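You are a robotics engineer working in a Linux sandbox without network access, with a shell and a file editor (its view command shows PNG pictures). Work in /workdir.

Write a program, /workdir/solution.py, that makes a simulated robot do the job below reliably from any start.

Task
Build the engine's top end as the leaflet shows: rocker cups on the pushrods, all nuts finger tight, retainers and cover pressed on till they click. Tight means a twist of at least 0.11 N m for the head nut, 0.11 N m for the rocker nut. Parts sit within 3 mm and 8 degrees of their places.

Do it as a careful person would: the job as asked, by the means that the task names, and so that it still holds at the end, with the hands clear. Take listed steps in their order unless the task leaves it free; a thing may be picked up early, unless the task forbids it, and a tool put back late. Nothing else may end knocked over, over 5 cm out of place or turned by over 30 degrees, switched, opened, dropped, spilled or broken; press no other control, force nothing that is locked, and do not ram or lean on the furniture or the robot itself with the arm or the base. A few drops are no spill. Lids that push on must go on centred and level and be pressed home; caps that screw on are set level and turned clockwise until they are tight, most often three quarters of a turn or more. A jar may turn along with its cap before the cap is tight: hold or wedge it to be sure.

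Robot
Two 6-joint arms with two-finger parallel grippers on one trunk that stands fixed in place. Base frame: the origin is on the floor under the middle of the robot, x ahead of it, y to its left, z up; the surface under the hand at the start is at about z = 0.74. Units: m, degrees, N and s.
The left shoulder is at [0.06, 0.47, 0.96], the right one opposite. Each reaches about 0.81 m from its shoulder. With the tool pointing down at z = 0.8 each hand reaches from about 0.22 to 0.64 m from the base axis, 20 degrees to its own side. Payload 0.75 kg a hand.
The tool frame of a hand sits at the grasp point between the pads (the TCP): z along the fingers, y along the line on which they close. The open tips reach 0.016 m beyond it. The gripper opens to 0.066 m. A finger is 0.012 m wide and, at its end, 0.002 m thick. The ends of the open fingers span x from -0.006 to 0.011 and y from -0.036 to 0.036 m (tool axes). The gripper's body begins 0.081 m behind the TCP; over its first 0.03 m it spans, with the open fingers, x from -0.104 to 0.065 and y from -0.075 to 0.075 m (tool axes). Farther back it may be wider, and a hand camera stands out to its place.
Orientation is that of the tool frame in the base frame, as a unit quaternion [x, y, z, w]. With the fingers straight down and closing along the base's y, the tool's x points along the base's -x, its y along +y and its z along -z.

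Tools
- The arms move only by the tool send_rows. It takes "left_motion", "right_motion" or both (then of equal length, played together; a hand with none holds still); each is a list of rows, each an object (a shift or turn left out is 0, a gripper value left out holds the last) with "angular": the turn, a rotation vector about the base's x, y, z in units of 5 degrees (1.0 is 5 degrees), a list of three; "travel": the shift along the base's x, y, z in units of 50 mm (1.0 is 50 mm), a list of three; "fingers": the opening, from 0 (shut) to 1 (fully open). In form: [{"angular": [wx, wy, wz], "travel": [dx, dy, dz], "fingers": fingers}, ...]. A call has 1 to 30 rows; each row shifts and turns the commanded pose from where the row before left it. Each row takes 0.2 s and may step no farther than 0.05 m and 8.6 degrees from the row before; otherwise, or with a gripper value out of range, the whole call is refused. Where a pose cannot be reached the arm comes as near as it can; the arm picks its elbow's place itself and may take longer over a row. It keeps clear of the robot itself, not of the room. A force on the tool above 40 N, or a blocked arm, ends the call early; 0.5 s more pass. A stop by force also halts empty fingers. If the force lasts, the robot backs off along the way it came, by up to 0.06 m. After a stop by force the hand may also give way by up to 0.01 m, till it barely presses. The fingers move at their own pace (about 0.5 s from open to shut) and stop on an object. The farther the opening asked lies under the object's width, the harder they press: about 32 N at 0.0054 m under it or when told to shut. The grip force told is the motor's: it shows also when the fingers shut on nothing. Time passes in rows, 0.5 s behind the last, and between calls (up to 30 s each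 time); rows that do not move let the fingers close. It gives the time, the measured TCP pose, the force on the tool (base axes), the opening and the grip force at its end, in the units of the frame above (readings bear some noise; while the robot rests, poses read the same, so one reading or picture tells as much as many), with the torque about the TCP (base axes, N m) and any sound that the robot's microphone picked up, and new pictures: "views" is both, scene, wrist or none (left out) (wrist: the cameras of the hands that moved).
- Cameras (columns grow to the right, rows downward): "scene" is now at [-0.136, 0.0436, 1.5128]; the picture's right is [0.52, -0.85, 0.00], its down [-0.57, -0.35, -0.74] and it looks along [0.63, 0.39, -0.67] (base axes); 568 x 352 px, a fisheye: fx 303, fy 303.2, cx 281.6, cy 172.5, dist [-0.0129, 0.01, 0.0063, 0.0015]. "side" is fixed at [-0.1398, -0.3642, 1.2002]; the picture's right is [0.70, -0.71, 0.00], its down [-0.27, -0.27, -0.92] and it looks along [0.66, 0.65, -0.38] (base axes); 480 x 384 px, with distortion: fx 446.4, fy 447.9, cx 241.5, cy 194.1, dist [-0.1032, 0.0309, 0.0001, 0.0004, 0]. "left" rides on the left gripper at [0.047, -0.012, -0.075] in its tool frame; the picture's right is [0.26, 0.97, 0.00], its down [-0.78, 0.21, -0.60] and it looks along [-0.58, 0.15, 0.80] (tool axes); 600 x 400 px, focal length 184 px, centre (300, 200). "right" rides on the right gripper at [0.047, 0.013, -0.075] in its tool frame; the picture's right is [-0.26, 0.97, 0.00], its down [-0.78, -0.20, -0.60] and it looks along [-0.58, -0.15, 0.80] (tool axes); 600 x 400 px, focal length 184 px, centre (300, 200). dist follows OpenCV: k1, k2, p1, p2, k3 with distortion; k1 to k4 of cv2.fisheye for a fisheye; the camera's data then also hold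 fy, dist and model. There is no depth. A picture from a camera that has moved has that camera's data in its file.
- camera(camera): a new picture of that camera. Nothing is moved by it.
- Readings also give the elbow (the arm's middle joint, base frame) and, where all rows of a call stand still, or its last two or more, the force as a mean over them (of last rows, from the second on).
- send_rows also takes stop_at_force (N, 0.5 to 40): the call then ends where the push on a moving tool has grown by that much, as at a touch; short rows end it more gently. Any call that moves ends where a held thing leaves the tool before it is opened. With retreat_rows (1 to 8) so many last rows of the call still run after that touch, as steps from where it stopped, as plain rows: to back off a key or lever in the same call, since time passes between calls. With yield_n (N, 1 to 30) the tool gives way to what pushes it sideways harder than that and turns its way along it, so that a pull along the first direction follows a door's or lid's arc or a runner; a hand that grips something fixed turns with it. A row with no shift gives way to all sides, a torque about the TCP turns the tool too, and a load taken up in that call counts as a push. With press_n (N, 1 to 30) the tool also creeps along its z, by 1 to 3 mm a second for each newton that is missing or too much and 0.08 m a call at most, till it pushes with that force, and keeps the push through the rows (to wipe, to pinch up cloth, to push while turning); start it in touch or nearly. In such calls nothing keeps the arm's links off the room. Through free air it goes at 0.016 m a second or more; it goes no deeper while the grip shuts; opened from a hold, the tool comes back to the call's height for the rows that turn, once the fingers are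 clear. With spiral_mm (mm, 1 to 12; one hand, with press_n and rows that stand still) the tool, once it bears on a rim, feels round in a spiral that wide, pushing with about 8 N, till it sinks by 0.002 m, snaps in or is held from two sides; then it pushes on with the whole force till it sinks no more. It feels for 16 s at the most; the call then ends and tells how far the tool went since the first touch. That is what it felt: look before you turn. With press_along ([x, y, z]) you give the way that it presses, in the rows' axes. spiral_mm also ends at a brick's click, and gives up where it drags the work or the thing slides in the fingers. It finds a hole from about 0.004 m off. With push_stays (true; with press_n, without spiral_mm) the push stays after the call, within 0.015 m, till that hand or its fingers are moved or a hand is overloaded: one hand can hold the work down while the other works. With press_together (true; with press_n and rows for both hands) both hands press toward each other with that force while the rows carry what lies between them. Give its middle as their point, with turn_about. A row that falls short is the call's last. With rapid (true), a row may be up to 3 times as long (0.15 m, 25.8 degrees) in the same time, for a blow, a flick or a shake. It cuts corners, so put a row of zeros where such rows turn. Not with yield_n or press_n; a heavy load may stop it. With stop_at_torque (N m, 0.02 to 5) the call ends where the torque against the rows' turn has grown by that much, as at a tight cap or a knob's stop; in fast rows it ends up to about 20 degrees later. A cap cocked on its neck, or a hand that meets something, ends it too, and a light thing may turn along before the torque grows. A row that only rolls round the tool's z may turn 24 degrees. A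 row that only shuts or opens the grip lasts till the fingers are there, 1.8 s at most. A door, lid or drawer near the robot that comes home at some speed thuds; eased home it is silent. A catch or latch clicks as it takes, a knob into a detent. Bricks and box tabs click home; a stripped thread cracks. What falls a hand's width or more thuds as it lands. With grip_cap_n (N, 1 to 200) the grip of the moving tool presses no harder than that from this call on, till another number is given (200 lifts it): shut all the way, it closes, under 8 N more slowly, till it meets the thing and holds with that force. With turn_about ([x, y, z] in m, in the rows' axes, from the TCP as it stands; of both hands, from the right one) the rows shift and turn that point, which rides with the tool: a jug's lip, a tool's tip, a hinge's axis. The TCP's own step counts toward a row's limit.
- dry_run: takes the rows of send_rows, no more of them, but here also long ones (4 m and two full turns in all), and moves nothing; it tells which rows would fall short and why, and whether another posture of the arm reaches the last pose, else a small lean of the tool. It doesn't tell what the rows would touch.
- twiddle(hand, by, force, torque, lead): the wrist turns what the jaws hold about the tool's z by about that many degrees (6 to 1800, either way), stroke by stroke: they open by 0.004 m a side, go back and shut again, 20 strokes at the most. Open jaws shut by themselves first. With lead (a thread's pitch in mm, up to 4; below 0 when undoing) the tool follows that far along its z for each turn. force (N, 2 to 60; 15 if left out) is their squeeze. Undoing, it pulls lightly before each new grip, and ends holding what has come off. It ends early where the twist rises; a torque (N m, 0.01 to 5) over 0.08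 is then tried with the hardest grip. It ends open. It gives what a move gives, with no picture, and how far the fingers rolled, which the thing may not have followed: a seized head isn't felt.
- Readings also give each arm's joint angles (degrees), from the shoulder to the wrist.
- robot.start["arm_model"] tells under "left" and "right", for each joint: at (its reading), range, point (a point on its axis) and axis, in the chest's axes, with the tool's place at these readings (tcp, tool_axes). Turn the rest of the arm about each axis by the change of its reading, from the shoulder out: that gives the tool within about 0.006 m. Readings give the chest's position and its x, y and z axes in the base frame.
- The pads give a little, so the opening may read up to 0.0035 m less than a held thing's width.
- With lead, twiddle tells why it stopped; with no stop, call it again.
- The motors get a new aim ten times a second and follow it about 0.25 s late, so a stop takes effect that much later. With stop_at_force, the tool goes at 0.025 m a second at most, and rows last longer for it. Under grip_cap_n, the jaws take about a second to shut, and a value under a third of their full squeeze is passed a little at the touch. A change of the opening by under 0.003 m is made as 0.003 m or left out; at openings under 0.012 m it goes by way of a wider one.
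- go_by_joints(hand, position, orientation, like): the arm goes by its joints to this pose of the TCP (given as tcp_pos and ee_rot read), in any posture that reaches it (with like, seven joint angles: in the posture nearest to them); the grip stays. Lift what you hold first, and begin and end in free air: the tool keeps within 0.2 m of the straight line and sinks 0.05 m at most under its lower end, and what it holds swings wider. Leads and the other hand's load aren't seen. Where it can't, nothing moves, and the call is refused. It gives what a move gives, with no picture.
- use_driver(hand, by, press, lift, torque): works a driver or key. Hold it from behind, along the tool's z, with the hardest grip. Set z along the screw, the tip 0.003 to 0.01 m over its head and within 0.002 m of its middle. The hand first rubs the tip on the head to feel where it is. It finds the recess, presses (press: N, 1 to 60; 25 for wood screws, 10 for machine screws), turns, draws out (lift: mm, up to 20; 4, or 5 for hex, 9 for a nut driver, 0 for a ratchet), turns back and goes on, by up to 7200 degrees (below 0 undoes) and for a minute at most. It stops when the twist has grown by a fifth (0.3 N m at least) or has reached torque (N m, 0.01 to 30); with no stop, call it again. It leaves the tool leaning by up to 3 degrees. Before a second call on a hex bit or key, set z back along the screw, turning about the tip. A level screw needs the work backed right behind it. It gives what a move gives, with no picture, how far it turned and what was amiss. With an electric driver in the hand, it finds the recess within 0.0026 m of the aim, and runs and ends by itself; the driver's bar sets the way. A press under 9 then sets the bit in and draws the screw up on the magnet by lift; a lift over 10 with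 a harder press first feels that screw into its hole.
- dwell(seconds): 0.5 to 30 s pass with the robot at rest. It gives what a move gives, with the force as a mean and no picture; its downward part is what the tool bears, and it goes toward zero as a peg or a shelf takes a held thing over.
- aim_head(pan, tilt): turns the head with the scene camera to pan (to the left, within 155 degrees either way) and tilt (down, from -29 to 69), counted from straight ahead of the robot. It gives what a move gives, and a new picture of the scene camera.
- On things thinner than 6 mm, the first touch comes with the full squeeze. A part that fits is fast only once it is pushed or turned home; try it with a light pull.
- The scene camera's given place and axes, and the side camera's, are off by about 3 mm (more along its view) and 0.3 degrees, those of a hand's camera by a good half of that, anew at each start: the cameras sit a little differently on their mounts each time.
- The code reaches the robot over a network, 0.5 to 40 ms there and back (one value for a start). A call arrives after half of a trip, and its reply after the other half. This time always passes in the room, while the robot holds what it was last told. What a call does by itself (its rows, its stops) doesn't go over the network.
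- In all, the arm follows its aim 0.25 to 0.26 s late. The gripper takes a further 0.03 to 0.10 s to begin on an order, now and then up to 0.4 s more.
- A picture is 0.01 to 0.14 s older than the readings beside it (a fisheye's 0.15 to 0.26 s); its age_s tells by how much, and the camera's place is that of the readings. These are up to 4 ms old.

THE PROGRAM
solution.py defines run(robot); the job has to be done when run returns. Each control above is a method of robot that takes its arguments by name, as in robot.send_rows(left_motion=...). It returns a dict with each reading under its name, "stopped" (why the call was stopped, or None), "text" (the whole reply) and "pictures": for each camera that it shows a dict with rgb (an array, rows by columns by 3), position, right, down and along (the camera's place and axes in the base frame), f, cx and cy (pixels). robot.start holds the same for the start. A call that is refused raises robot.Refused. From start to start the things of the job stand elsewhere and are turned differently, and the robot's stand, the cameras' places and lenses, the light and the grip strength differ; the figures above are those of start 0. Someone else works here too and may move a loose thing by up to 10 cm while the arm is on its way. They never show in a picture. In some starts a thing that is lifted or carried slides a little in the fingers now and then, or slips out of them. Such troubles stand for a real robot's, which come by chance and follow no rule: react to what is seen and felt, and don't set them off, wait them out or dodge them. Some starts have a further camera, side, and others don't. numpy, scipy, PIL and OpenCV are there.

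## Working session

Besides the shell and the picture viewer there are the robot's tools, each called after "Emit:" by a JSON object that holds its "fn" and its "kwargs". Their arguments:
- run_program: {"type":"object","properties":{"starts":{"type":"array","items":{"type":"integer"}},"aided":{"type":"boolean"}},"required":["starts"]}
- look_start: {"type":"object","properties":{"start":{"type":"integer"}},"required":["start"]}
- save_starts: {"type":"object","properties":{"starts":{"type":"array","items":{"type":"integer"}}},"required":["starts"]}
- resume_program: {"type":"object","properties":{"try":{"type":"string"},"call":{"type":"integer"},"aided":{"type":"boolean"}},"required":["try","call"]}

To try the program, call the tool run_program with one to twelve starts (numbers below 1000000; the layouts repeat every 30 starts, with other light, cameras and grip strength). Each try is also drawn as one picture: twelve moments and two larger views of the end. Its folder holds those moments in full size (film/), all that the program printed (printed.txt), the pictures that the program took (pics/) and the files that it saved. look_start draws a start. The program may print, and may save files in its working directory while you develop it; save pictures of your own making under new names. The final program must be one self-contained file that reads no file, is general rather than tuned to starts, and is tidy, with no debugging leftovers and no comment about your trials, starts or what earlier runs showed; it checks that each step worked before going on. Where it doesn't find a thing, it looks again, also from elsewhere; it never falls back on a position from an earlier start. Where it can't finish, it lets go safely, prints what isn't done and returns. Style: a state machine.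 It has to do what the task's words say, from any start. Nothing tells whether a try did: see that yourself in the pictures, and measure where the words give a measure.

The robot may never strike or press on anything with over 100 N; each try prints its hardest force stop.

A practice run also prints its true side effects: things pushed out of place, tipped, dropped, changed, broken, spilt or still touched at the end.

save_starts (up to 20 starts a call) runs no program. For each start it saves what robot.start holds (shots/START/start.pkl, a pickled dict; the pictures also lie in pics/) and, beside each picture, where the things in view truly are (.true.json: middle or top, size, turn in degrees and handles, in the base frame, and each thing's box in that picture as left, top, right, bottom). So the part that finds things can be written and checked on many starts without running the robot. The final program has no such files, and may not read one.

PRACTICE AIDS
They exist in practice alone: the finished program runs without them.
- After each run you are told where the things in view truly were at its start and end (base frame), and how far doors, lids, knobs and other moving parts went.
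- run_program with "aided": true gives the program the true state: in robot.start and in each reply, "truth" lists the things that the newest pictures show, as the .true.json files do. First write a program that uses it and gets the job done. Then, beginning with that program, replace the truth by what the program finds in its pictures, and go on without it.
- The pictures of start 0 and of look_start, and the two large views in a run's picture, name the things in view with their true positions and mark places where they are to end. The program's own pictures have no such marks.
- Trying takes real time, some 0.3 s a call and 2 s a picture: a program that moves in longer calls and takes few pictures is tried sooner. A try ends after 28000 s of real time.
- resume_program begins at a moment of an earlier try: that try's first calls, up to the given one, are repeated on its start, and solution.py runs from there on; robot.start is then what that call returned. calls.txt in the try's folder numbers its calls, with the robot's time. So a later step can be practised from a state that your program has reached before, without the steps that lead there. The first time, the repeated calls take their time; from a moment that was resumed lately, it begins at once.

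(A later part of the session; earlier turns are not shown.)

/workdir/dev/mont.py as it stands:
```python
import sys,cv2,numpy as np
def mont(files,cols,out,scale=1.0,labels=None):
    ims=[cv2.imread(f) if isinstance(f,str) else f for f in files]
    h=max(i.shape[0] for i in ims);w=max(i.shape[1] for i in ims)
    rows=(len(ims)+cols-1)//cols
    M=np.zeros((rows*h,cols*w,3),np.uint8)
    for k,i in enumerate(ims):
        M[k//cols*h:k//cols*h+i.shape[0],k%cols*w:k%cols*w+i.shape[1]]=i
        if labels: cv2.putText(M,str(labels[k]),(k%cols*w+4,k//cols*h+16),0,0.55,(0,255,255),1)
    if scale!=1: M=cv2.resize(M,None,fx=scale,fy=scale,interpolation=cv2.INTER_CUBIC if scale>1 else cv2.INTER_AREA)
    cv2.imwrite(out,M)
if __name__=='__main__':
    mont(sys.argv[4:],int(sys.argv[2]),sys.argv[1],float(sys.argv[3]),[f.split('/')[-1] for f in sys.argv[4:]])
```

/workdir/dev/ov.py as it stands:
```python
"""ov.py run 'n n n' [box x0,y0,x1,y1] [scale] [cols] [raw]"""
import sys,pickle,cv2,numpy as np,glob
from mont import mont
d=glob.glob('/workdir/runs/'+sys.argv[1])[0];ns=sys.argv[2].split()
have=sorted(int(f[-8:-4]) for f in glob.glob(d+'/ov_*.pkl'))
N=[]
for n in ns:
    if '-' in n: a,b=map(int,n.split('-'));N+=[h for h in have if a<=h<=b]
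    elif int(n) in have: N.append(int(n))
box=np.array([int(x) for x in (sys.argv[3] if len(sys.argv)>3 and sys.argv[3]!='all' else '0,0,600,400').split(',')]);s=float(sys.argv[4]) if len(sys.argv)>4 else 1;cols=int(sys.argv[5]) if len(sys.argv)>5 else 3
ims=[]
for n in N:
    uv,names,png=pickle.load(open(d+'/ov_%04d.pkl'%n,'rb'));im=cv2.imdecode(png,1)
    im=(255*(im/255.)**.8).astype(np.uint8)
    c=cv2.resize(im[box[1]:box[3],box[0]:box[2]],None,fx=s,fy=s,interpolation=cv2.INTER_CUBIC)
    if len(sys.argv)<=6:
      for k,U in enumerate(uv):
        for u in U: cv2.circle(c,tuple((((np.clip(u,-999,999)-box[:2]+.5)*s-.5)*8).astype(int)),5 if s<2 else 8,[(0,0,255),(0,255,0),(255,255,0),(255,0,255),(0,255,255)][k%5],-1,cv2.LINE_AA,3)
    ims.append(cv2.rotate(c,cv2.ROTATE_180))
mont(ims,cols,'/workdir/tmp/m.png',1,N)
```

```bash
cd /workdir; wc -l src/*; cat src/j_plan.py
```

```text
   117 src/a_math.py
   147 src/b_shape.py
   248 src/c_parts.py
   244 src/d_vision.py
   204 src/e_arm.py
   291 src/f_world.py
   145 src/g_find.py
   188 src/h_hand.py
   145 src/i_survey.py
   216 src/j_plan.py
   596 src/k_work.py
  2541 total
# ------------------------------------------------------------------ choosing grips

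SLANTS = ((0, 0), (9, 0), (18, 0), (18, 8), (9, 16), (0, 24))    # rakes and rolls with which a far rocker is reached


def grip_pose(kind, pose, axes, rake=0.0):
    """The tool's pose for taking a thing at pose; with rake, the thing lies that far off the middle of the fingers."""
    tool = frame(carry(pose, kind.at) - axes @ (kind.pinch + (0, rake, 0)), axes)
    lowest = carry(tool, np.concatenate(both_sides(TIP_CORNERS, kind.width + 2 * abs(rake))))[:, 2].min()
    return raised(tool, max(pose[2, 3] + kind.low, TABLE - 0.8) - lowest)


def reach(world, tool):
    return norm(tool[:3, 3] - WRIST * tool[:3, 2] - world.chain.shoulder)


def lever(world, tool):
    """How far out the weight of the hand and its load acts on the shoulder."""
    return norm((tool[:3, 3] - 0.63 * WRIST * tool[:3, 2] - world.chain.shoulder)[:2])


def stance_cost(world, room, tool, opening, rise):
    """How awkward it is to come down by `rise` to this pose of the tool; None if it cannot be done."""
    if max(reach(world, tool), reach(world, raised(tool, rise))) > REACH + 8:
        return None
    q, above = world.solve(tool), world.solve(raised(tool, rise))
    if q is None or above is None or min(q[2], above[2]) < 30 * DEG or abs(q[4]) < 10 * DEG or max(abs(q[5]), abs(above[5])) > 160 * DEG:
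        return None
    points, sizes = hand_points(opening)
    clear = [room.clearance(carry(raised(tool, height), points), sizes, 10) for height in (0, 6, 18)]
    if min(clear) < -1.5:
        return None
    return (3 * max(0.0, 1 - min(clear)) + 0.4 * max(0.0, 7 - min(clear[1:])) + (q[5] / (80 * DEG)) ** 2
            + (q[3] / (50 * DEG)) ** 2 + max(0.0, 45 - q[2] / DEG) / 10 + max(0.0, q[4] / DEG - 105) / 5
            + 12 * world.shuns(tool))


class Grip:
    """A grip on a part that stands upright."""

    def __init__(self, kind, yaw, tilt, roll, rake):
        self.kind, self.yaw, self.tilt, self.roll, self.rake = kind, yaw, tilt, roll, rake
        self.spot = np.r_[kind.at[:2], min(kind.low + 5, kind.height)]    # the point of the part between the pads
        self.width = kind.width
        self.opening = min(OPEN, kind.width + kind.spare + 2 * abs(rake))
        self.depth = kind.height - kind.low    # how far the fingertips come down beside the part
        self.serves = True                     # the part can be fitted in this grip

    def tool(self, pose, above=0.0):
        """Round things are gripped at a yaw in the room, all others at a yaw of their own. The hand leans with a big one."""
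        yaw, level = self.yaw + (heading(pose) if self.kind.closings else 0.0), flat(*pose[:3, 3], heading(pose))
        tool = raised(grip_pose(self.kind, level, pointing(yaw, self.tilt, self.roll), self.rake), above)
        return pose @ inverse(level) @ tool if self.kind.tints else tool


def choose_grip(world, room, thing, tilts, target):
    """The handiest grip on a thing; if a target is given, the same grip must serve there too."""
    kind, pose = thing.kind, world.pose(thing)
    yaws = np.radians([c - 90 for c in kind.closings] if kind.closings else range(-180, 180, 12))
    best = (math.inf, None)
    for rake, roll in [(way * rake, way * roll) for rake, roll in SLANTS for way in (1, -1)][1:] if kind is ROCKER else SLANTS[:1]:
        for tilt in tilts:
            for yaw in yaws:
                cost = abs(tilt - kind.tilt) / 8 + abs(rake) / 3 + abs(roll) + 3 * bool(kind.pitch and tilt)
                grip = Grip(kind, yaw, tilt * DEG, roll * DEG, rake)
                stances = [grip.tool(pose)] + ([] if target is None else [target @ inverse(pose) @ grip.tool(pose)])
                for tool, opening in zip(stances, (grip.opening, kind.width + 8)):
                    more = stance_cost(world, room, tool, opening, kind.rise) if cost < best[0] else None
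                    cost = math.inf if more is None else cost + more
                if cost < best[0]:
                    best = cost, grip
    return best[1]


class LandGrip:
    """A grip on the gasket, which may lie aslant, across one of the lands between its bore and its rim."""

    def __init__(self, bearing, width, yaw, tilt, low):
        self.yaw, self.tilt, self.low = yaw, tilt, low
        self.spot = (0, -15, 2) + (27.5 + width / 2) * spin(bearing * UP)[:, 0]
        self.width, self.opening = width, width + GASKET.spare
        self.depth = GASKET.height - low
        self.serves = width == GASKET.width

    def tool(self, pose, above=0.0):
        axes, tips = pointing(self.yaw, self.tilt), np.concatenate(both_sides(TIP_CORNERS, self.width))
        tool = frame(self.spot - axes @ GASKET.pinch, axes)
        tool = pose @ raised(tool, self.low - carry(tool, tips)[:, 2].min())
        return frame(above * pose[:3, 2]) @ raised(tool, max(0.0, TABLE - 0.8 - carry(tool, tips)[:, 2].min()))


def choose_land_grip(world, room, pose, target):
    """The handiest grip on the gasket. Best is one that serves at the target too, with the fingertips well past its edges."""
    best, tilts = (math.inf, None), range(-48 * (lean(pose) > 20 * DEG), 52, 4)
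    for low, (bearing, width), tilt, way in itertools.product((GASKET.low, -0.8), LANDS, tilts, (-90, 90)):
        grip = LandGrip(bearing * DEG, width, (bearing + way) * DEG, tilt * DEG, low)
        cost = abs(tilt) / 8 + GASKET.width - width + 8 * (low - GASKET.low)
        stance = stance_cost(world, room, grip.tool(pose), grip.opening, GASKET.rise) if cost < best[0] else None
        if stance is not None:
            onward = 0.0 if target is None else stance_cost(world, room, grip.tool(target), width + 8, GASKET.rise)
            grip.serves = grip.serves and onward is not None
            best = min(best, (cost + stance + (onward if grip.serves else 15), grip), key=lambda pair: pair[0])
    return best[1]


class SideGrip:
    """A grip on a part that has fallen over; its yaw counts from the heading of the part's long axis."""

    def __init__(self, kind, yaw, tilt, roll, waist, floor, cramped):
        self.kind, self.yaw, self.tilt, self.roll, self.floor = kind, yaw, tilt, roll, floor
        self.spot = np.array([0.0, 0.0, waist])
        self.width = kind.height if abs(math.sin(yaw)) > 0.7 else kind.width
        self.opening = self.width + (5 if cramped else 11) + 10 * abs(math.sin(2 * yaw))
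        self.depth = kind.width
        self.bite = 1 if kind is ROCKER else 2 if cramped else 5    # how far the fingertips reach beyond the spot
        # The hand leans over the part's top for the grip, and may lean the other way to stand the part up.
        self.over = -tilt * math.cos(yaw)
        self.turn = self.over + (40 if tilt > 0 else 48) * DEG
        self.serves = kind is PUSHROD and tilt < 0 and self.turn > 78 * DEG and 60 < waist < 75 and not roll

    def tool(self, pose, above=0.0):
        long = pose[:3, 1 if self.kind is ROCKER else 2]
        axes = spin(self.roll * long) @ pointing(math.atan2(long[1], long[0]) + self.yaw, self.tilt)
        tool = frame(carry(pose, self.spot) - axes @ (3.3, 0, TIP - self.bite), axes)
        lowest = carry(tool, np.concatenate(both_sides(TIP_CORNERS, self.width)))[:, 2].min()
        return raised(tool, above + max(0.0, self.floor - 0.5 - lowest))


def choose_side_grip(world, room, kind, pose, most=math.inf):
    """The cost of the handiest grip on a fallen part, and that grip; best is one in which the part can be stood up."""
    waists = {PUSHROD: (68, 82, 95), ROCKER: (7,)}.get(kind, [max(kind.height - 7, kind.height / 2)])
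    options, best = [], (most, None)
    for yaw in (0, 180, 90, -90)[:4 if kind.size < 25 else 2]:
        for waist in waists if yaw % 180 == 0 else [kind.height / 2]:
            floor = room.floor(carry(pose, [(0, 0, waist)]))[0]
            for skew, roll, cramped in [(0, 0, False)] + [(skew, roll, True) for skew in (0, 20, -20) for roll in (0, 20, -20)]:
                awkward = 6 * cramped + (abs(skew) + 2 * abs(roll)) / 7
                for tilt in range(-40, 49, 4 + 4 * bool(skew or roll)):
                    grip = SideGrip(kind, (yaw + skew) * DEG, tilt * DEG, roll * DEG, waist, floor, cramped)
                    stands = grip.serves if kind is PUSHROD else kind is not ROCKER and grip.turn > 92 * DEG - kind.topple
                    if kind is not COVER or grip.over > 19 * DEG and not skew:    # the fingers have to clear the cover's body
                        options.append((awkward + (22 - grip.turn / DEG / 4 if stands else 14 + abs(tilt) / 8 + yaw % 180 / 30), grip))
    for cost, grip in sorted(options, key=lambda option: option[0]):
        more = stance_cost(world, room, grip.tool(pose), grip.opening, 30) if cost < best[0] else None
        if more is not None and cost + more < best[0]:
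            best = cost + more, grip
    return best if best[1] else (math.inf, None)


class RimGrip:
    """A grip on a wall of the cover, at its open end."""

    def __init__(self, bearing, yaw, tilt):
        self.yaw, self.tilt = yaw, tilt
        self.spot = spin(bearing * UP)[:, 0] * (36.7, 42.7, 0) + 9 * UP
        self.width, self.opening, self.depth, self.serves = 2.6, 20.0, 18.0, False

    def tool(self, pose, above=0.0):
        axes = COVER.over_end[:3, :3] @ pointing(self.yaw, self.tilt)
        return pose @ frame(self.spot - above * UP - axes @ COVER.pinch, axes)


def choose_rim_grip(world, room, pose):
    """The handiest grip on a fallen cover whose knob cannot be got at. The more the hand leans, the better it lays the cover down."""
    best = (math.inf, None)
    for bearing, way, tilt in itertools.product(range(0, 360, 90), (-90, 90), range(-60, 61, 10)):
        grip = RimGrip(bearing * DEG, (bearing + way) * DEG, tilt * DEG)
        costs = [stance_cost(world, room, grip.tool(pose, above), grip.opening, 30) for above in (0, grip.depth + 30)]
        if None not in costs and lean(grip.tool(pose)) > 120 * DEG:
            best = min(best, (sum(costs) - abs(tilt) / 8, grip), key=lambda pair: pair[0])
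    return best[1]


def open_spots(world, room, ground, radius):
    """Level places within easy reach, with as much room round them as may be."""
    places = np.c_[ground[:, :2], room.floor(ground)]
    places = places[np.ptp([room.floor(places + point) for point in disc(radius + 8, 0)], axis=0) < 1]
    others = np.concatenate([carry(inverse(back), kind.skin) for kind, back, _ in room.items])
    free = np.array([norm((others[others[:, 2] > place[2] + 3] - place)[:, :2], axis=1).min() for place in places])
    score = np.minimum(free, 100) - 0.3 * abs(norm((places - world.chain.shoulder)[:, :2], axis=1) - 400)
    score[(free < radius + 12) | (places[:, 2] > TABLE + 12)] = -np.inf
    spots = []
    while len(spots) < 10 and score.max() > -np.inf:
        spots.append(places[score.argmax()])
        score[norm(places - spots[-1], axis=1) < 40] = -np.inf
    return spots


def choose_spot(world, thing, ground, opening):
    """The tool's pose for letting go of a held part so that it settles as nearly upright as may be, and its pose then."""
    kind, room, wrist = thing.kind, Room(world), -thing.pose[2, :3]
    stands = [stand.pose for stand in world.things if stand.kind is STAND and kind is GASKET]
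    for pose in [stand @ flat(yaw=yaw * DEG) for stand in stands for yaw in (0, 180, 90, -90)]:
        tool = raised(pose, 1.5) @ inverse(thing.pose)
        if stance_cost(world, room, tool, opening, 25) is not None:
            return tool, pose
    spots, fingers = open_spots(world, room, ground, kind.size / 2), np.concatenate(both_sides(FINGER, opening))
    for rest in kind.rests:
        lying, best = lean(rest) > 1, (math.inf, None, None)
        if lying and kind is not ROCKER:
            rest = rest @ flat(yaw=math.atan2(rest[2, 1], rest[2, 0]) - math.atan2(wrist[1], wrist[0]))
        for short, drop in [(kind.topple * share, drop) for drop in (0.5, 8, 16) for share in (0, 0.4, 0.7, 1)]:
            held = frame(axes=swing(rest[:3, :3] @ wrist, UP, short)) @ rest
            tool = held @ inverse(thing.pose)
            height = drop - min(carry(held, kind.skin)[:, 2].min(), carry(tool, fingers)[:, 2].min())
            for place in [flat(*spot, yaw * DEG) for spot in spots for yaw in range(0, 360, 30)] * bool(lean(tool) > 114 * DEG):
                cost = short / DEG / 3 + drop
                more = stance_cost(world, room, raised(place, height) @ tool, opening, 25) if cost < best[0] else None
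                cost = math.inf if more is None else cost + more
                if lying and cost < best[0]:
                    cost += choose_side_grip(world, room, kind, place @ rest, min(best[0] - cost, 8 if kind is PUSHROD else 18))[0]
                if cost < best[0]:
                    best = cost, raised(place, height) @ tool, place @ rest
        if best[1] is not None:
            return best[1:]
    raise Trouble(f"there is no room to set the {kind.name} down")
```

```bash
cd /workdir; sed -n 1,300p src/k_work.py
```

```text
# ------------------------------------------------------------------ the work

TIGHT = 0.11        # N m
LIFTABLE = 435.0    # the longest lever at which the shoulder lifts the cylinder head
TRIES = 16


class Job:
    """One part and its seat, which is given in the frame of the thing that it goes on."""

    def __init__(self, thing, base, seat, gates, stop):
        self.thing, self.kind, self.base, self.seat = thing, thing.kind, base, seat
        self.gates = gates    # the heights over its seat at which the part meets a stud or a hole
        self.stop = stop      # the height to which the hand lowers it
        self.until = stop     # and where it lets go, if the hand cannot follow so far
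        self.yaw = 0.0
        self.bias = (0, 0)    # how far beside its seat it is aimed
        self.home = None      # where it was laid out
        self.refuted = []     # spots that looked like it, and were something else
        self.felt = False     # whether the fingers have tried its seat for it
        self.fast = self.kind.plain
        self.tries = 0
        self.idle = []        # the wrist's twist while the nut runs freely
        self.strokes = 0


def list_jobs(kit):
    block, head = kit[BLOCK][0], kit[CYLINDER_HEAD][0]
    steps = [(DOWEL, block, DOWEL_HOLES, -8.0, (8.0,), -1.5),
             (GASKET, block, [(0, 0)], 0.0, (STUD, 12.0), 4.5),
             (CYLINDER_HEAD, block, [(0, 0)], 2.0, (STUD - 2, 10.0), -3.0),
             (HEAD_NUT, block, STUDS, HEAD + 2, (STUD - HEAD - 2,), 7.2),
             (SPRING, head, VALVES, HEAD + 5.4, (32.1, 7.0), -1.0),
             (RETAINER, head, VALVES, HEAD + 27.8, (9.7,), 0.0),
             (PUSHROD, head, PUSHROD_HOLES, -37.5, (HEAD + 42.9, 39.5), -1.0),
             (ROCKER, head, ROCKER_STUDS, HEAD + 39.0, (18.9,), -1.0),
             (ROCKER_NUT, head, ROCKER_STUDS, HEAD + 51.5, (6.4,), 6.3),
             (COVER, head, [(0, 0)], HEAD, (68.0, 6.5), -1.0)]
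    return [Job(thing, base, flat(x, y, z), gates, stop)
            for kind, base, places, z, gates, stop in steps for thing, (x, y) in zip(kit[kind], places)]


def likeliest(misses):
    """Where to aim next, after a part has landed on a rim at each of these offsets from its seat."""
    grid = np.mgrid[-2:2.1:0.2, -2:2.1:0.2].reshape(2, -1).T
    odds = np.exp(-(grid ** 2).sum(1) / 0.8)
    for miss in misses:
        odds *= 1 - 0.7 * np.exp(-((grid - miss) ** 2).sum(1) / 0.8)
    return grid[odds.argmax()]


class Builder:
    """The state machine. Each state is a method that does one step, checks it, and names the next state."""

    def __init__(self, robot):
        self.robot = robot
        self.hand = Hand(robot)
        self.arm, self.world = self.hand.arm, self.hand.world
        self.scout = Scout(robot, self.hand)
        self.block = self.tray = None
        self.jobs, self.job, self.grip = [], None, None
        self.clicks = 0    # heard before the present part was taken up
        self.state = "survey"

    def step(self):
        ending = self.state in ("give_up", "finish", "report")
        try:
            self.state = getattr(self, self.state)()
            if not ending and self.job and self.job.tries > TRIES:
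                self.state = "give_up"
        except (Trouble, self.robot.Refused, ValueError) as trouble:
            print(f"{self.state}: {trouble}")
            if ending or self.job is None:
                self.state = "report"
            else:
                self.job.tries += 1
                self.state = "recover" if self.job.tries < 2 * TRIES else "give_up"

    # what the states share

    def seat(self):
        return self.world.pose(self.job.base) @ self.job.seat

    def offset(self):
        """The part's pose, seen from its seat."""
        return inverse(self.seat()) @ self.world.pose(self.job.thing)

    def height(self):
        return self.offset()[2, 3]

    def aside(self):
        return norm(self.offset()[:2, 3])

    def aim(self, height):
        """The tool's pose that holds the part at this height over its seat."""
        return self.seat() @ flat(*self.job.bias, height, self.job.yaw) @ inverse(self.job.thing.pose)

    def is_threaded(self):
        """Whether the part sits on its stud or in its hole, however far down."""
        return self.aside() < 3.5 and self.height() < self.job.gates[0] + 1.5 and lean(self.offset()) < 12 * DEG

    def is_home(self):
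        turn = abs(heading(self.offset())) if self.job.kind.keyed else 0.0
        placed = self.aside() < 2.5 and self.height() < 2.8 and lean(self.offset()) < 7 * DEG and turn < 4.5 * DEG
        return placed and is_seen(self.job.thing)

    def move_part(self, height, free=False):
        self.hand.line(self.aim(height), 3.0, self.job.thing.pose[:3, 3], look=True, free=free)

    def line_up(self, height, within, free=True):
        self.hand.home_in(lambda: self.aim(height), within, 2.0, 5, point=self.job.thing.pose[:3, 3], free=free)

    def sink(self, goal, stride=12.0):
        """Lowers the part in strides; tells whether it got near the goal."""
        while True:
            start = self.height()
            self.move_part(max(goal, start - stride))
            if self.height() < goal + 2.5:
                return True
            if self.height() > start - 1.3:
                return False

    def feel(self):
        """Lets the part find its way off a rim."""
        self.arm.spiral()
        self.shaken()
        self.hand.look()

    def shaken(self, share=1.0):
        """The block stands loose, and may shift when it is pushed."""
        self.world.loosen(self.block, share * slack((0.5, 0.5, 0.02), (0.01, 0.01, 0.3)))

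    def shut(self):
        kind = self.job.kind
        self.hand.fingers(0, grip_cap_n=kind.force)
        self.hand.grip_gap = self.arm.gap
        if not -3.6 - 3 * (not self.grip.serves and kind is ROCKER) < self.arm.gap - self.grip.width < 2.4:
            self.world.shunned.append(self.world.tool())
            self.job.refuted += [carry(self.world.pose(self.job.thing), kind.middle)] * (self.arm.gap < 2)
            self.job.thing.least = SEEN
            raise Trouble(f"the fingers missed the {kind.name}")

    def plan_grip(self, give=0.0):
        job, world, thing, kind = self.job, self.world, self.job.thing, self.job.kind
        if kind is COVER and abs(heading(self.offset())) > 90 * DEG:
            world.take_as_turned(thing, flat(yaw=math.pi))
        pose, threaded, room = world.pose(thing), self.is_threaded(), Room(world, [thing], give)
        target = raised(self.seat(), max(job.stop, 0)) if kind.keyed and not threaded else None
        if kind is GASKET:
            return choose_land_grip(world, room, pose, target)
        if lean(pose) < 40 * DEG:
            return choose_grip(world, room, thing, [0] if kind.pitch and threaded else range(0, 52, 4), target)
        if kind is COVER:
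            return lean(pose) < 110 * DEG and choose_side_grip(world, room, kind, pose)[1] or choose_rim_grip(world, room, pose)
        ends = [choose_side_grip(world, room, kind, end) for end in [pose] + [pose @ kind.over_end] * kind.even]
        if ends[-1][0] < ends[0][0]:
            world.take_as_turned(thing, kind.over_end)
        return min(ends, key=lambda end: end[0])[1]

    def set_down(self):
        """Lets go of the part in the open, and returns the pose in which it should settle there."""
        hand, world, thing, opening = self.hand, self.world, self.job.thing, min(OPEN, self.arm.gap + 7)
        tool, pose = choose_spot(world, thing, self.scout.ground, opening)
        hand.travel(raised(tool, 25))
        hand.home_in(lambda: tool, 4.0, 1.2, 3, 4.0, free=False)
        world.lay(thing, pose)
        if thing.kind.weight:
            hand.bear(0.0)
            self.arm.relax()
        hand.fingers(opening)
        tool = world.tool()
        back = 18 * unit(-tool[:3, 2] * (1, 1, abs(tool[2, 1]) < 0.5))    # a finger that lies over the part tips it back as it leaves
        if isinstance(self.grip, RimGrip):
            back = -28 * pose[:3, 2]
        hand.line(frame(tool[:3, 3] + back, tool[:3, :3]), 3.0, free=False)
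        self.withdraw()
        return pose

    def pull_out(self):
        rise = self.job.gates[0] + 12 - self.height() if self.aside() < 15 else 15.0
        self.hand.line(self.hand.drawn_in(raised(self.world.tool(), max(rise, 3.0))), 5.0, look=True, free=False)

    def view_seat(self):
        self.hand.view(self.job.thing, stances_round(self.seat()[:3, 3] + self.job.kind.height * UP, (0, 30), (45, 70), (0, 15)))

    def withdraw(self, spare=22.0):
        """Draws the open fingers up till they are over the part."""
        world, thing = self.world, self.job.thing
        top = carry(world.pose(thing), thing.kind.skin)[:, 2].max()
        rise = np.clip(top + spare - carry(world.tool(), (0, 0, TIP))[2], 5, 90)
        self.hand.line(self.hand.drawn_in(raised(world.tool(), rise)), 6.0, look=True, free=False)

    # the states

    def survey(self):
        self.scout.clear_view()
        kit = self.scout.find_kit()
        self.scout.gauge_arm(kit)
        self.block, self.tray = kit[BLOCK][0], kit[TRAY][0]
        self.scout.tell_way_round(self.block)
        self.jobs = list_jobs(kit)
        return "next"

    def next(self):
        if not self.jobs:
            return "finish"
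        self.job, self.world.shunned = self.jobs[0], []
        thing = self.job.thing
        if not thing.watched:
            thing.watched = True
            self.world.loosen(thing, slack((0.7, 0.7, 0.1), (0.2, 0.2, 1)))
        self.job.home = self.world.pose(thing)
        return "approach"

    def approach(self):
        """Brings the open fingers over the part, and makes sure that it is there."""
        hand, world, thing, kind = self.hand, self.world, self.job.thing, self.job.kind
        grip = self.plan_grip() or self.plan_grip(give=4.0)
        if grip is None:
            print(f"approach: there is no way to grip the {kind.name} as it seems to lie")
            self.job.refuted.append(carry(world.pose(thing), kind.middle))
            return "search"
        self.grip, planned = grip, world.pose(thing)
        hand.travel(self.grip.tool(planned, self.grip.depth + 30), self.grip.opening)
        if kind in (GASKET, CYLINDER_HEAD) and not self.is_threaded():
            self.scout.tell_way_round(thing)
        if not is_seen(thing):
            return "search"
        change = difference(world.pose(thing), planned)
        if norm(change[:3]) > 12 or kind.closings and norm(change[3:]) > 12 * DEG:
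            self.job.tries += 1
            return "approach"
        return "grasp"

    def search(self):
        """The part has been moved, or has fallen; it may have fallen into its place."""
        job, world, thing = self.job, self.world, self.job.thing
        job.tries += 1
        around, thing.least = world.pose(thing)[:3, 3], SEEN
        if self.aside() < 40 and job.kind is not GASKET:    # the bare deck has the gasket's outline
            world.put(thing, job.base, job.seat @ flat(yaw=job.yaw), slack((0.7, 0.7, 1.5), (1, 1, 4)))
            self.view_seat()
            if job.fast and self.is_home():
                return "check"
            if (thing.support or 0.0) > (SEEN if job.felt else FAINT):    # steel on steel shows faintly; the fingers will tell
                thing.least, job.felt = FAINT, True
                return "approach"
        else:
            around = (around + job.home[:3, 3]) / 2
        world.lay(thing, job.home)
        self.scout.find_again(thing, around, job.home, job.refuted)
        return "approach"

    def grasp(self):
        job, hand, world, thing, kind, grip = self.job, self.hand, self.world, self.job.thing, self.job.kind, self.grip
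        hand.home_in(lambda: grip.tool(world.pose(thing), grip.depth + 5), 2.2, 3.0, 3, 8.0)
        if is_missing(thing):
            self.withdraw(40)
            return "search"
        hand.home_in(lambda: grip.tool(world.pose(thing)), 1.6, 1.3, 3, 4.0, free=False)
        threaded = self.is_threaded()
        if kind.pitch and threaded:
            return "screw"
        self.shut()
        if norm(difference(world.pose(thing), job.home)[:3]) < 8:
            job.home = world.pose(thing)
        world.pinch(thing, grip.spot)
        self.clicks, job.until = self.arm.clicks, job.stop
        if threaded:
            job.yaw = heading(self.offset()) if not kind.period else 0.0
            return "insert"
        thing.least = SEEN
        return "lift"

    def lift(self):
        job, hand, world = self.job, self.hand, self.world
        if job.kind.weight:
            self.slide_nearer(LIFTABLE - 20 * job.tries)
        start = world.tool()
        hand.bear(job.kind.weight)
        hand.line(raised(start, job.kind.rise), 5.0, look=True, free=False)
        world.loosen(self.tray, slack((0.2, 0.2, 0.01), (0.01, 0.01, 0.05)))
        if world.tool()[2, 3] < start[2, 3] + job.kind.rise / 2:
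            hand.bear(0.0)
            hand.line(start, 5.0, look=True, free=False)
            job.tries += 1
            return "lift"
        if job.kind is GASKET and job.home[2, 3] < TABLE + 30 and not any(t.kind is STAND for t in world.things):
            world.add(STAND, job.home)
        return "carry" if self.grip.serves else "regrip"

    def regrip(self):
        """Sets the part down to take it anew; one that has fallen over is stood up on the way."""
        job = self.job
        job.tries += 1
        return "approach" if self.scout.look_close(job.thing, self.set_down()) else "search"

    def slide_nearer(self, limit):
        """The shoulder cannot lift the cylinder head from far out, so it is first slid inward over the table."""
        hand, world = self.hand, self.world
```

```bash
cd /workdir; sed -n 300,600p src/k_work.py
```

```text
        hand, world = self.hand, self.world
        room, (points, sizes) = Room(world), hand.body([self.arm.gap])
        for _ in range(3):
            start = world.tool()
            best, inward = (lever(world, start) - 5, None), unit((world.chain.shoulder - start[:3, 3]) * (1, 1, 0))
            if best[0] < limit - 5:
                return
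            for bearing in np.radians(range(-75, 76, 15)):
                for distance in range(6, 130, 6):
                    tool = frame(start[:3, 3] + distance * spin(bearing * UP) @ inward, start[:3, :3])
                    q = world.solve(tool, self.arm.q)
                    if q is None or abs(q[4]) < 7 * DEG or room.clearance(carry(raised(tool, 8), points), sizes) < 4:
                        break
                    cost = max(lever(world, tool), limit - 12) + 0.03 * distance
                    best = min(best, (cost, tool), key=lambda pair: pair[0])
            if best[1] is None:
                return
            hand.line(best[1], 4.0, look=True, free=False)

    def bring_inward(self):
        """The cover stands near the table's edge, so it is raised only once it is beside the engine."""
        seat = self.seat()
        beside = seat @ flat(math.copysign(190, self.offset()[0, 3]), 0, TABLE + 40 - seat[2, 3])
        for tool in self.hand.usable([beside @ inverse(self.job.thing.pose)]):
            self.hand.travel(tool, look=False)

    def choose_yaw(self):
        """The handiest way round to bring the part down to where it is let go; None if the hand does not fit there."""
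        job, world, kind = self.job, self.world, self.job.kind
        room, best = Room(world), (math.inf, None)
        for job.yaw in [0.0] if kind.keyed else np.radians(range(0, 360, 10)):
            cost = stance_cost(world, room, self.aim(max(job.until, 0)), kind.width + 8, job.gates[0] + 10 - max(job.until, 0))
            bends = [world.wrist_bend(self.aim(height)) for height in (job.until, job.gates[0] + 22)]
            if cost is not None and not kind.keyed:
                cost += max(0.0, 25 - min(bends) / DEG)
            if cost is not None and kind is PUSHROD:
                back = inverse(world.pose(job.base))
                eye = (back @ self.aim(job.gates[0] + 15) @ world.mount)[:3, 3]
                cost += 3 * job.base.shape.hides(eye, carry(job.seat, [(0, 0, job.gates[0] + 15)]), 2.0)[0]
            if cost is not None and cost < best[0]:
                best = cost, job.yaw
        return best[1]

    def carry(self):
        job, hand, world, kind = self.job, self.hand, self.world, self.job.kind
        job.bias, job.felt, job.fast = (0, 0), False, kind.plain
        for job.until in [job.stop] + [job.gates[0] - 28] * (kind is PUSHROD):
            yaw = self.choose_yaw()
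            if yaw is not None:
                break
        else:
            return "regrip"
        job.yaw = yaw
        if kind is COVER and self.aside() > 230:
            self.bring_inward()
        if kind is CYLINDER_HEAD:
            hover = self.aim(job.gates[0] + 22)
            beside = [frame(hover[:3, 3] + distance * spin(bearing * UP)[:, 0], hover[:3, :3])
                      for distance in (110, 150) for bearing in np.radians(range(0, 360, 20))]
            hand.view(job.base, [tool for tool in beside if lever(world, tool) < LIFTABLE and abs(world.wrist_bend(tool)) > 10 * DEG])
        hand.travel(self.aim(job.gates[0] + 22))
        if is_missing(job.base):
            raise Trouble(f"the {job.base.kind.name} is not where it was")
        return "start_nut" if kind.pitch else "insert"

    def insert(self):
        job = self.job
        for gate in job.gates:
            if job.kind is PUSHROD and self.height() > job.gates[0] - 2.5:
                self.feed_rod(gate)
                break
            if job.until < gate < self.height() + 2.5:
                self.pass_gate(gate, gate == job.gates[0])
        near = max(job.until, 0) + (4.5 if job.kind.clicks else 3)
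        if not self.sink(job.until) and self.height() > near and job.kind is not PUSHROD:
            self.feel()
            if self.height() > near:
                raise Trouble(f"the {job.kind.name} does not go home")
        return "press" if job.kind.clicks else "release"

    def pass_gate(self, gate, first):
        """Gets the part over the tip of a stud, or into the mouth of a hole. A hard push on the rim would swing it
        round between the pads, so it is rather lifted and aimed anew."""
        job, misses = self.job, []
        within = 2.5 if first and job.kind is COVER else 0.6
        if not first and self.height() > gate + 5:
            self.sink(gate + 3)
        for attempt in range(8):
            if first or attempt or self.aside() > 1.0:
                self.line_up(gate + 3, within, first)
            misses.append(self.offset()[:2, 3])
            if self.sink(max(gate - 6, job.stop), 8.0 if job.kind.tints else 4.0) or self.height() < gate - 3:
                return
            if attempt % 4 == 3:
                self.feel()
                if self.height() < gate - 3:
                    return
            if lean(self.offset()) > 10 * DEG:
                raise Trouble(f"the {job.kind.name} has swung round in the fingers")
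            job.bias = likeliest(misses)
        raise Trouble(f"the {job.kind.name} does not go on")

    def feed_rod(self, gate):
        """A pushrod that is pushed beside its hole skids off, so it goes down by steps that hardly press."""
        stalls = 0
        for _ in range(6):
            if self.height() < gate + 15:
                self.move_part(gate + 22)
            self.world.sight_rod(self.hand.picture, self.job.thing, may_slide=stalls < 2)
            self.line_up(gate + 9, 1.5)
            self.line_up(gate + 4, 0.8)
            stalls = 2 * (self.height() > gate + 6.5)
            while stalls < 2 and self.aside() < (1.6 if self.height() > gate - 2 else 3.0):
                start = self.height()
                self.move_part(start - (3.5 if start > gate - 7 else 7.0))
                stalls = stalls + 1 if self.height() > start - 1.3 else 0
                if self.height() < gate - 12:
                    return
            if stalls == 2:
                self.world.touched_down(self.job.thing, 0.8 * (self.height() - gate - 0.5))
        raise Trouble("the pushrod does not find its hole")

    def start_nut(self):
        """Sets a nut on the tip of its stud."""
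        job = self.job
        self.move_part(job.gates[0] + 8, free=True)
        for _ in range(6):
            self.line_up(job.gates[0] + 2.2, 0.6)
            self.move_part(job.stop - 2.0)
            if self.height() > job.stop + 1.0:
                self.move_part(job.stop - 3.0)
            if self.aside() < 0.85 and self.height() < job.stop + 1.2:
                upright = lean(inverse(self.seat()) @ self.world.tool() @ frame(axes=pointing(0))) < 3.5 * DEG
                return "screw" if upright and abs(job.thing.pose[0, 3]) < 2.5 else "release"
        raise Trouble(f"the {job.kind.name} does not sit on its stud")

    def over_nut(self):
        """The upright pose of the tool, nearest to the present one, that grips the nut by two flats."""
        pose, yaw = self.world.pose(self.job.thing), facing(self.world.tool())
        return grip_pose(self.job.kind, pose, pointing(yaw + wrap(heading(pose) - yaw, 60 * DEG)))

    def take_nut(self):
        if not self.hand.held:
            miss = difference(self.world.tool(), self.over_nut())
            if norm(miss[:2]) > 1.0 or abs(miss[2]) > 1.5 or norm(miss[3:5]) > 2 * DEG or abs(miss[5]) > 7 * DEG:
                self.hand.home_in(self.over_nut, 1.0, 1.5, 3, free=False)
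            self.shut()

    def leave_nut(self, height):
        job = self.job
        pose = job.seat @ flat(z=max(height, 0.0), yaw=facing(self.world.tool()) - heading(self.seat()))
        self.world.put(job.thing, job.base, pose, slack((0.15, 0.15, 0.8), (0.3, 0.3, 14)))
        self.shaken(0.4)

    def roll_limit(self, way):
        """How far the last joint can turn one way before the hand's body meets something."""
        room, q = Room(self.world), self.arm.q.copy()
        while way * q[5] < 150 * DEG and room.clearance(carry(self.world.tool(q + way * np.eye(6)[5] * 0.2), BODY)) > 12:
            q[5] += way * 5 * DEG
        return q[5]

    def screw(self):
        """One stroke: the fingers roll the nut on, let go of it and roll back."""
        job, arm, kind = self.job, self.arm, self.job.kind
        self.take_nut()
        height, first, high = min(self.height(), job.stop), arm.q[5], self.roll_limit(1)
        free = arm.roll(self.roll_limit(-1), kind.pitch, stop_at_torque=0.08)
        job.idle += [arm.twist()] * free
        self.hand.note(False)
        self.leave_nut(height - kind.pitch * (first - arm.q[5]) / (2 * math.pi))
        arm.roll(high - (high - arm.aim[5]) % (60 * DEG), opening=kind.width + 9, look=True)
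        self.hand.note(True)
        job.strokes += 1
        if not free and self.height() < 2.0:
            return "tighten"
        if job.strokes % 14 == 0:
            raise Trouble(f"the {kind.name} does not run down")
        return "screw"

    def tighten(self):
        """Turns the nut on by small steps, till the wrist feels well over the twist asked for or the pads give way."""
        job, arm = self.job, self.arm
        self.take_nut()
        idle, gap, twists, best = max(np.median(job.idle or [0.04]), 0.0), arm.gap, [0.0], 0.0
        while len(twists) < 32 and best < 1.6 * TIGHT and arm.gap < gap + 0.7:
            arm.roll(arm.aim[5] - 2.5 * DEG)
            twists.append(arm.twist() - idle)
            best = np.mean(twists[-2:])
        job.fast = best > 1.25 * TIGHT
        self.hand.note(False)
        self.leave_nut(0.0)
        self.hand.fingers(job.kind.width + 9, look=not job.fast)
        if not job.fast:
            job.tries += 1
            return "screw"
        self.withdraw()
        return "check"

    def press(self):
        if self.arm.clicks == self.clicks:
            self.arm.press(32)
        self.job.fast = self.job.fast or self.arm.clicks > self.clicks
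        self.shaken()
        self.hand.note(False)
        return "release"

    def release(self):
        job, hand = self.job, self.hand
        self.world.hand_over(job.thing, job.base)
        self.world.loosen(job.thing, slack((0.7, 0.7, 3.0 if job.kind is GASKET else 1.2), 0.7 if job.kind.tints else 2))
        if job.kind.weight:
            hand.bear(0.0)
            self.arm.relax()
        self.shaken()
        hand.fingers(min(OPEN, self.grip.width + 9))
        self.withdraw()
        return "check"

    def check(self):
        """Looks whether the part has stayed in its place."""
        job, world, thing, kind = self.job, self.world, self.job.thing, self.job.kind
        for again in (False, True):
            if again and not is_seen(thing):
                self.view_seat()
            if job.fast and not self.is_home():
                seat = self.seat() @ flat(yaw=0.0 if kind.keyed else heading(self.offset()))
                world.reconsider(self.hand.picture, thing, seat, slack((0.4, 0.4, 0.8), (1, 1, 2)), -0.08)
        if not is_seen(thing):
            return "search"
        if job.fast and self.is_home():
            if kind is CYLINDER_HEAD:
                world.put(thing, job.base, job.seat, slack((0.4, 0.4, 0.4), (0.1, 0.1, 0.3)))
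            else:
                world.put(thing, job.base, job.seat @ flat(yaw=heading(self.offset())), slack(0.1, 0.1))
                thing.watched = False
            self.jobs.pop(0)
            return "next"
        if kind.pitch and not job.fast and self.is_threaded():
            job.tries += 1
            return "approach"
        raise Trouble(f"the {kind.name} is not home")

    def recover(self):
        """Gets the hand back into free air, with the part or without it."""
        job, hand, world, thing = self.job, self.hand, self.world, self.job.thing
        self.arm.relax()
        hand.note(False)
        if hand.has_lost_hold():
            world.hand_over(thing, None)
            world.loosen(thing, slack(3, 5))
            hand.bear(0.0)
            hand.fingers(self.grip.opening)
            self.withdraw()
            return "search"
        if hand.held:
            self.pull_out()
            if is_missing(job.base):
                return "find_block"
            return "regrip" if not self.grip.serves or job.tries % 3 == 0 and not job.kind.tints else "carry"
        hand.fingers(min(OPEN, job.kind.width + job.kind.spare))
        self.withdraw()
        return "search" if job.kind is GASKET else "approach"    # a touch is enough to shift the gasket

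    def find_block(self):
        """The block is not where it was."""
        self.scout.find_anew(self.block)
        return "carry"

    def give_up(self):
        """Sets down what the hand holds, or leaves it where it is guided."""
        if self.hand.held and self.is_threaded():
            self.release()
        elif self.hand.held and not self.hand.has_lost_hold():
            self.arm.relax()
            self.hand.note(False)
            self.pull_out()
            self.set_down()
        return "finish"

    def finish(self):
        self.hand.travel(LOOKOUT, look=False)
        return "report"

    def report(self):
        if self.job is None:
            print("Not done: nothing has been fitted.")
        elif self.jobs:
            print("Not done:", ", ".join(job.kind.name for job in self.jobs))
        else:
            print("The top end is built.")
        return None


def run(robot):
    builder = Builder(robot)
    while builder.state:
        builder.step()
```

```bash
cd /workdir; python3 dev/mont.py tmp/m.png 2 1 runs/079_start106/pics/296_left.png runs/079_start106/pics/297_left.png runs/079_start106/pics/298_left.png runs/079_start106/pics/304_scene.png
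```

```text
(no output)
```

View /workdir/tmp/m.png

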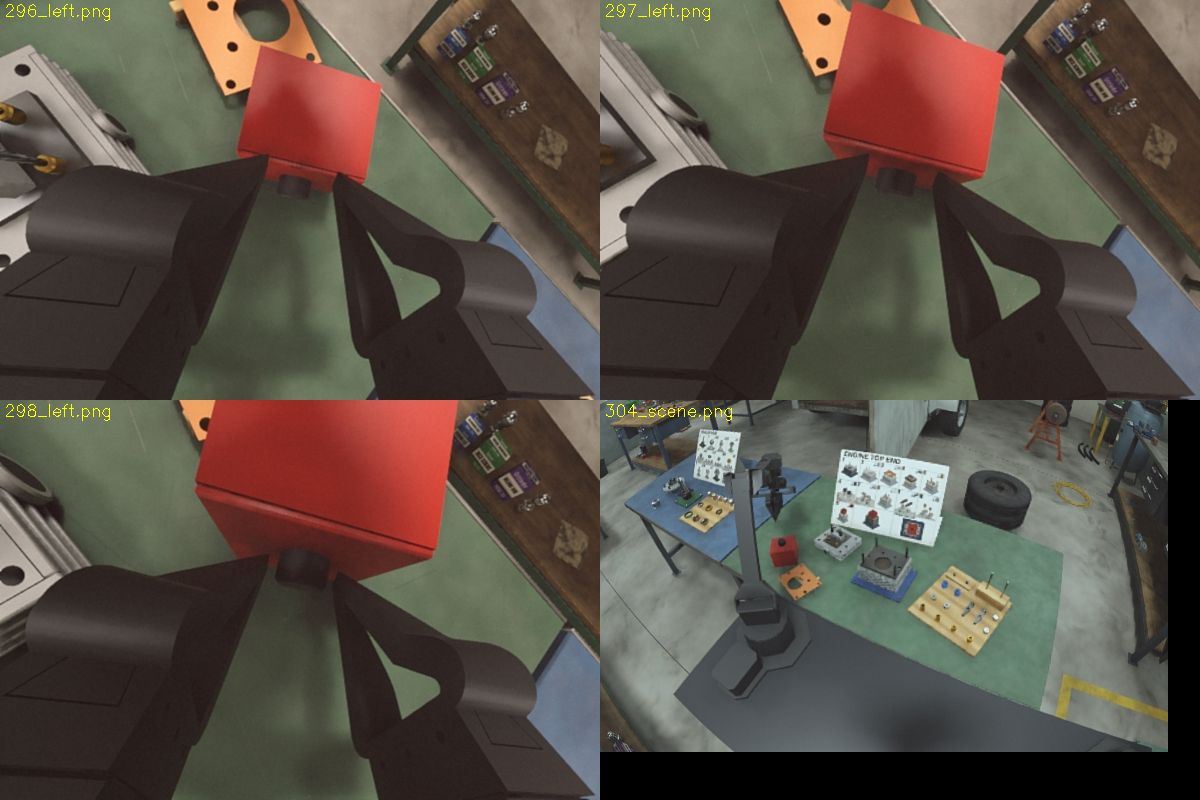

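```bash
cd /workdir; ls runs/079_start106 | grep -E '^ov_0(29|30|31)' | tr '\n' ' '; python3 dev/ov.py 079_start106 '295 296 297 306' all 1 2; grep -n "COVER" src/c_parts.py; sed -n '/def cover_shape/,/^$/p' src/c_parts.py
```

```text
ov_0291.pkl ov_0293.pkl ov_0294.pkl ov_0295.pkl ov_0296.pkl ov_0297.pkl ov_0301.pkl ov_0302.pkl ov_0303.pkl ov_0304.pkl ov_0305.pkl ov_0306.pkl ov_0310.pkl ov_0311.pkl ov_0312.pkl ov_0313.pkl ov_0317.pkl ov_0318.pkl ov_0319.pkl 170:COVER = Kind("cover", cover_shape(), 88.8, 180, 0, [("red", disc(40, 55), 1)], 28, low=75.5, pinch=(2.0, 10.0), spare=16.0, clicks=True,
185:COVER_SIDES = [flat(z=37) @ frame(axes=spin((0, angle * DEG, 0))) @ flat(z=-37) for angle in (90, 180, 270)]
def cover_shape():
    return Shape().box(-38, 38, -44, 44, 0, 74).rectangle(-35.4, 35.4, -41.4, 41.4, 0).rod(0, 0, 14, 74, 88.8, foot=True)
```

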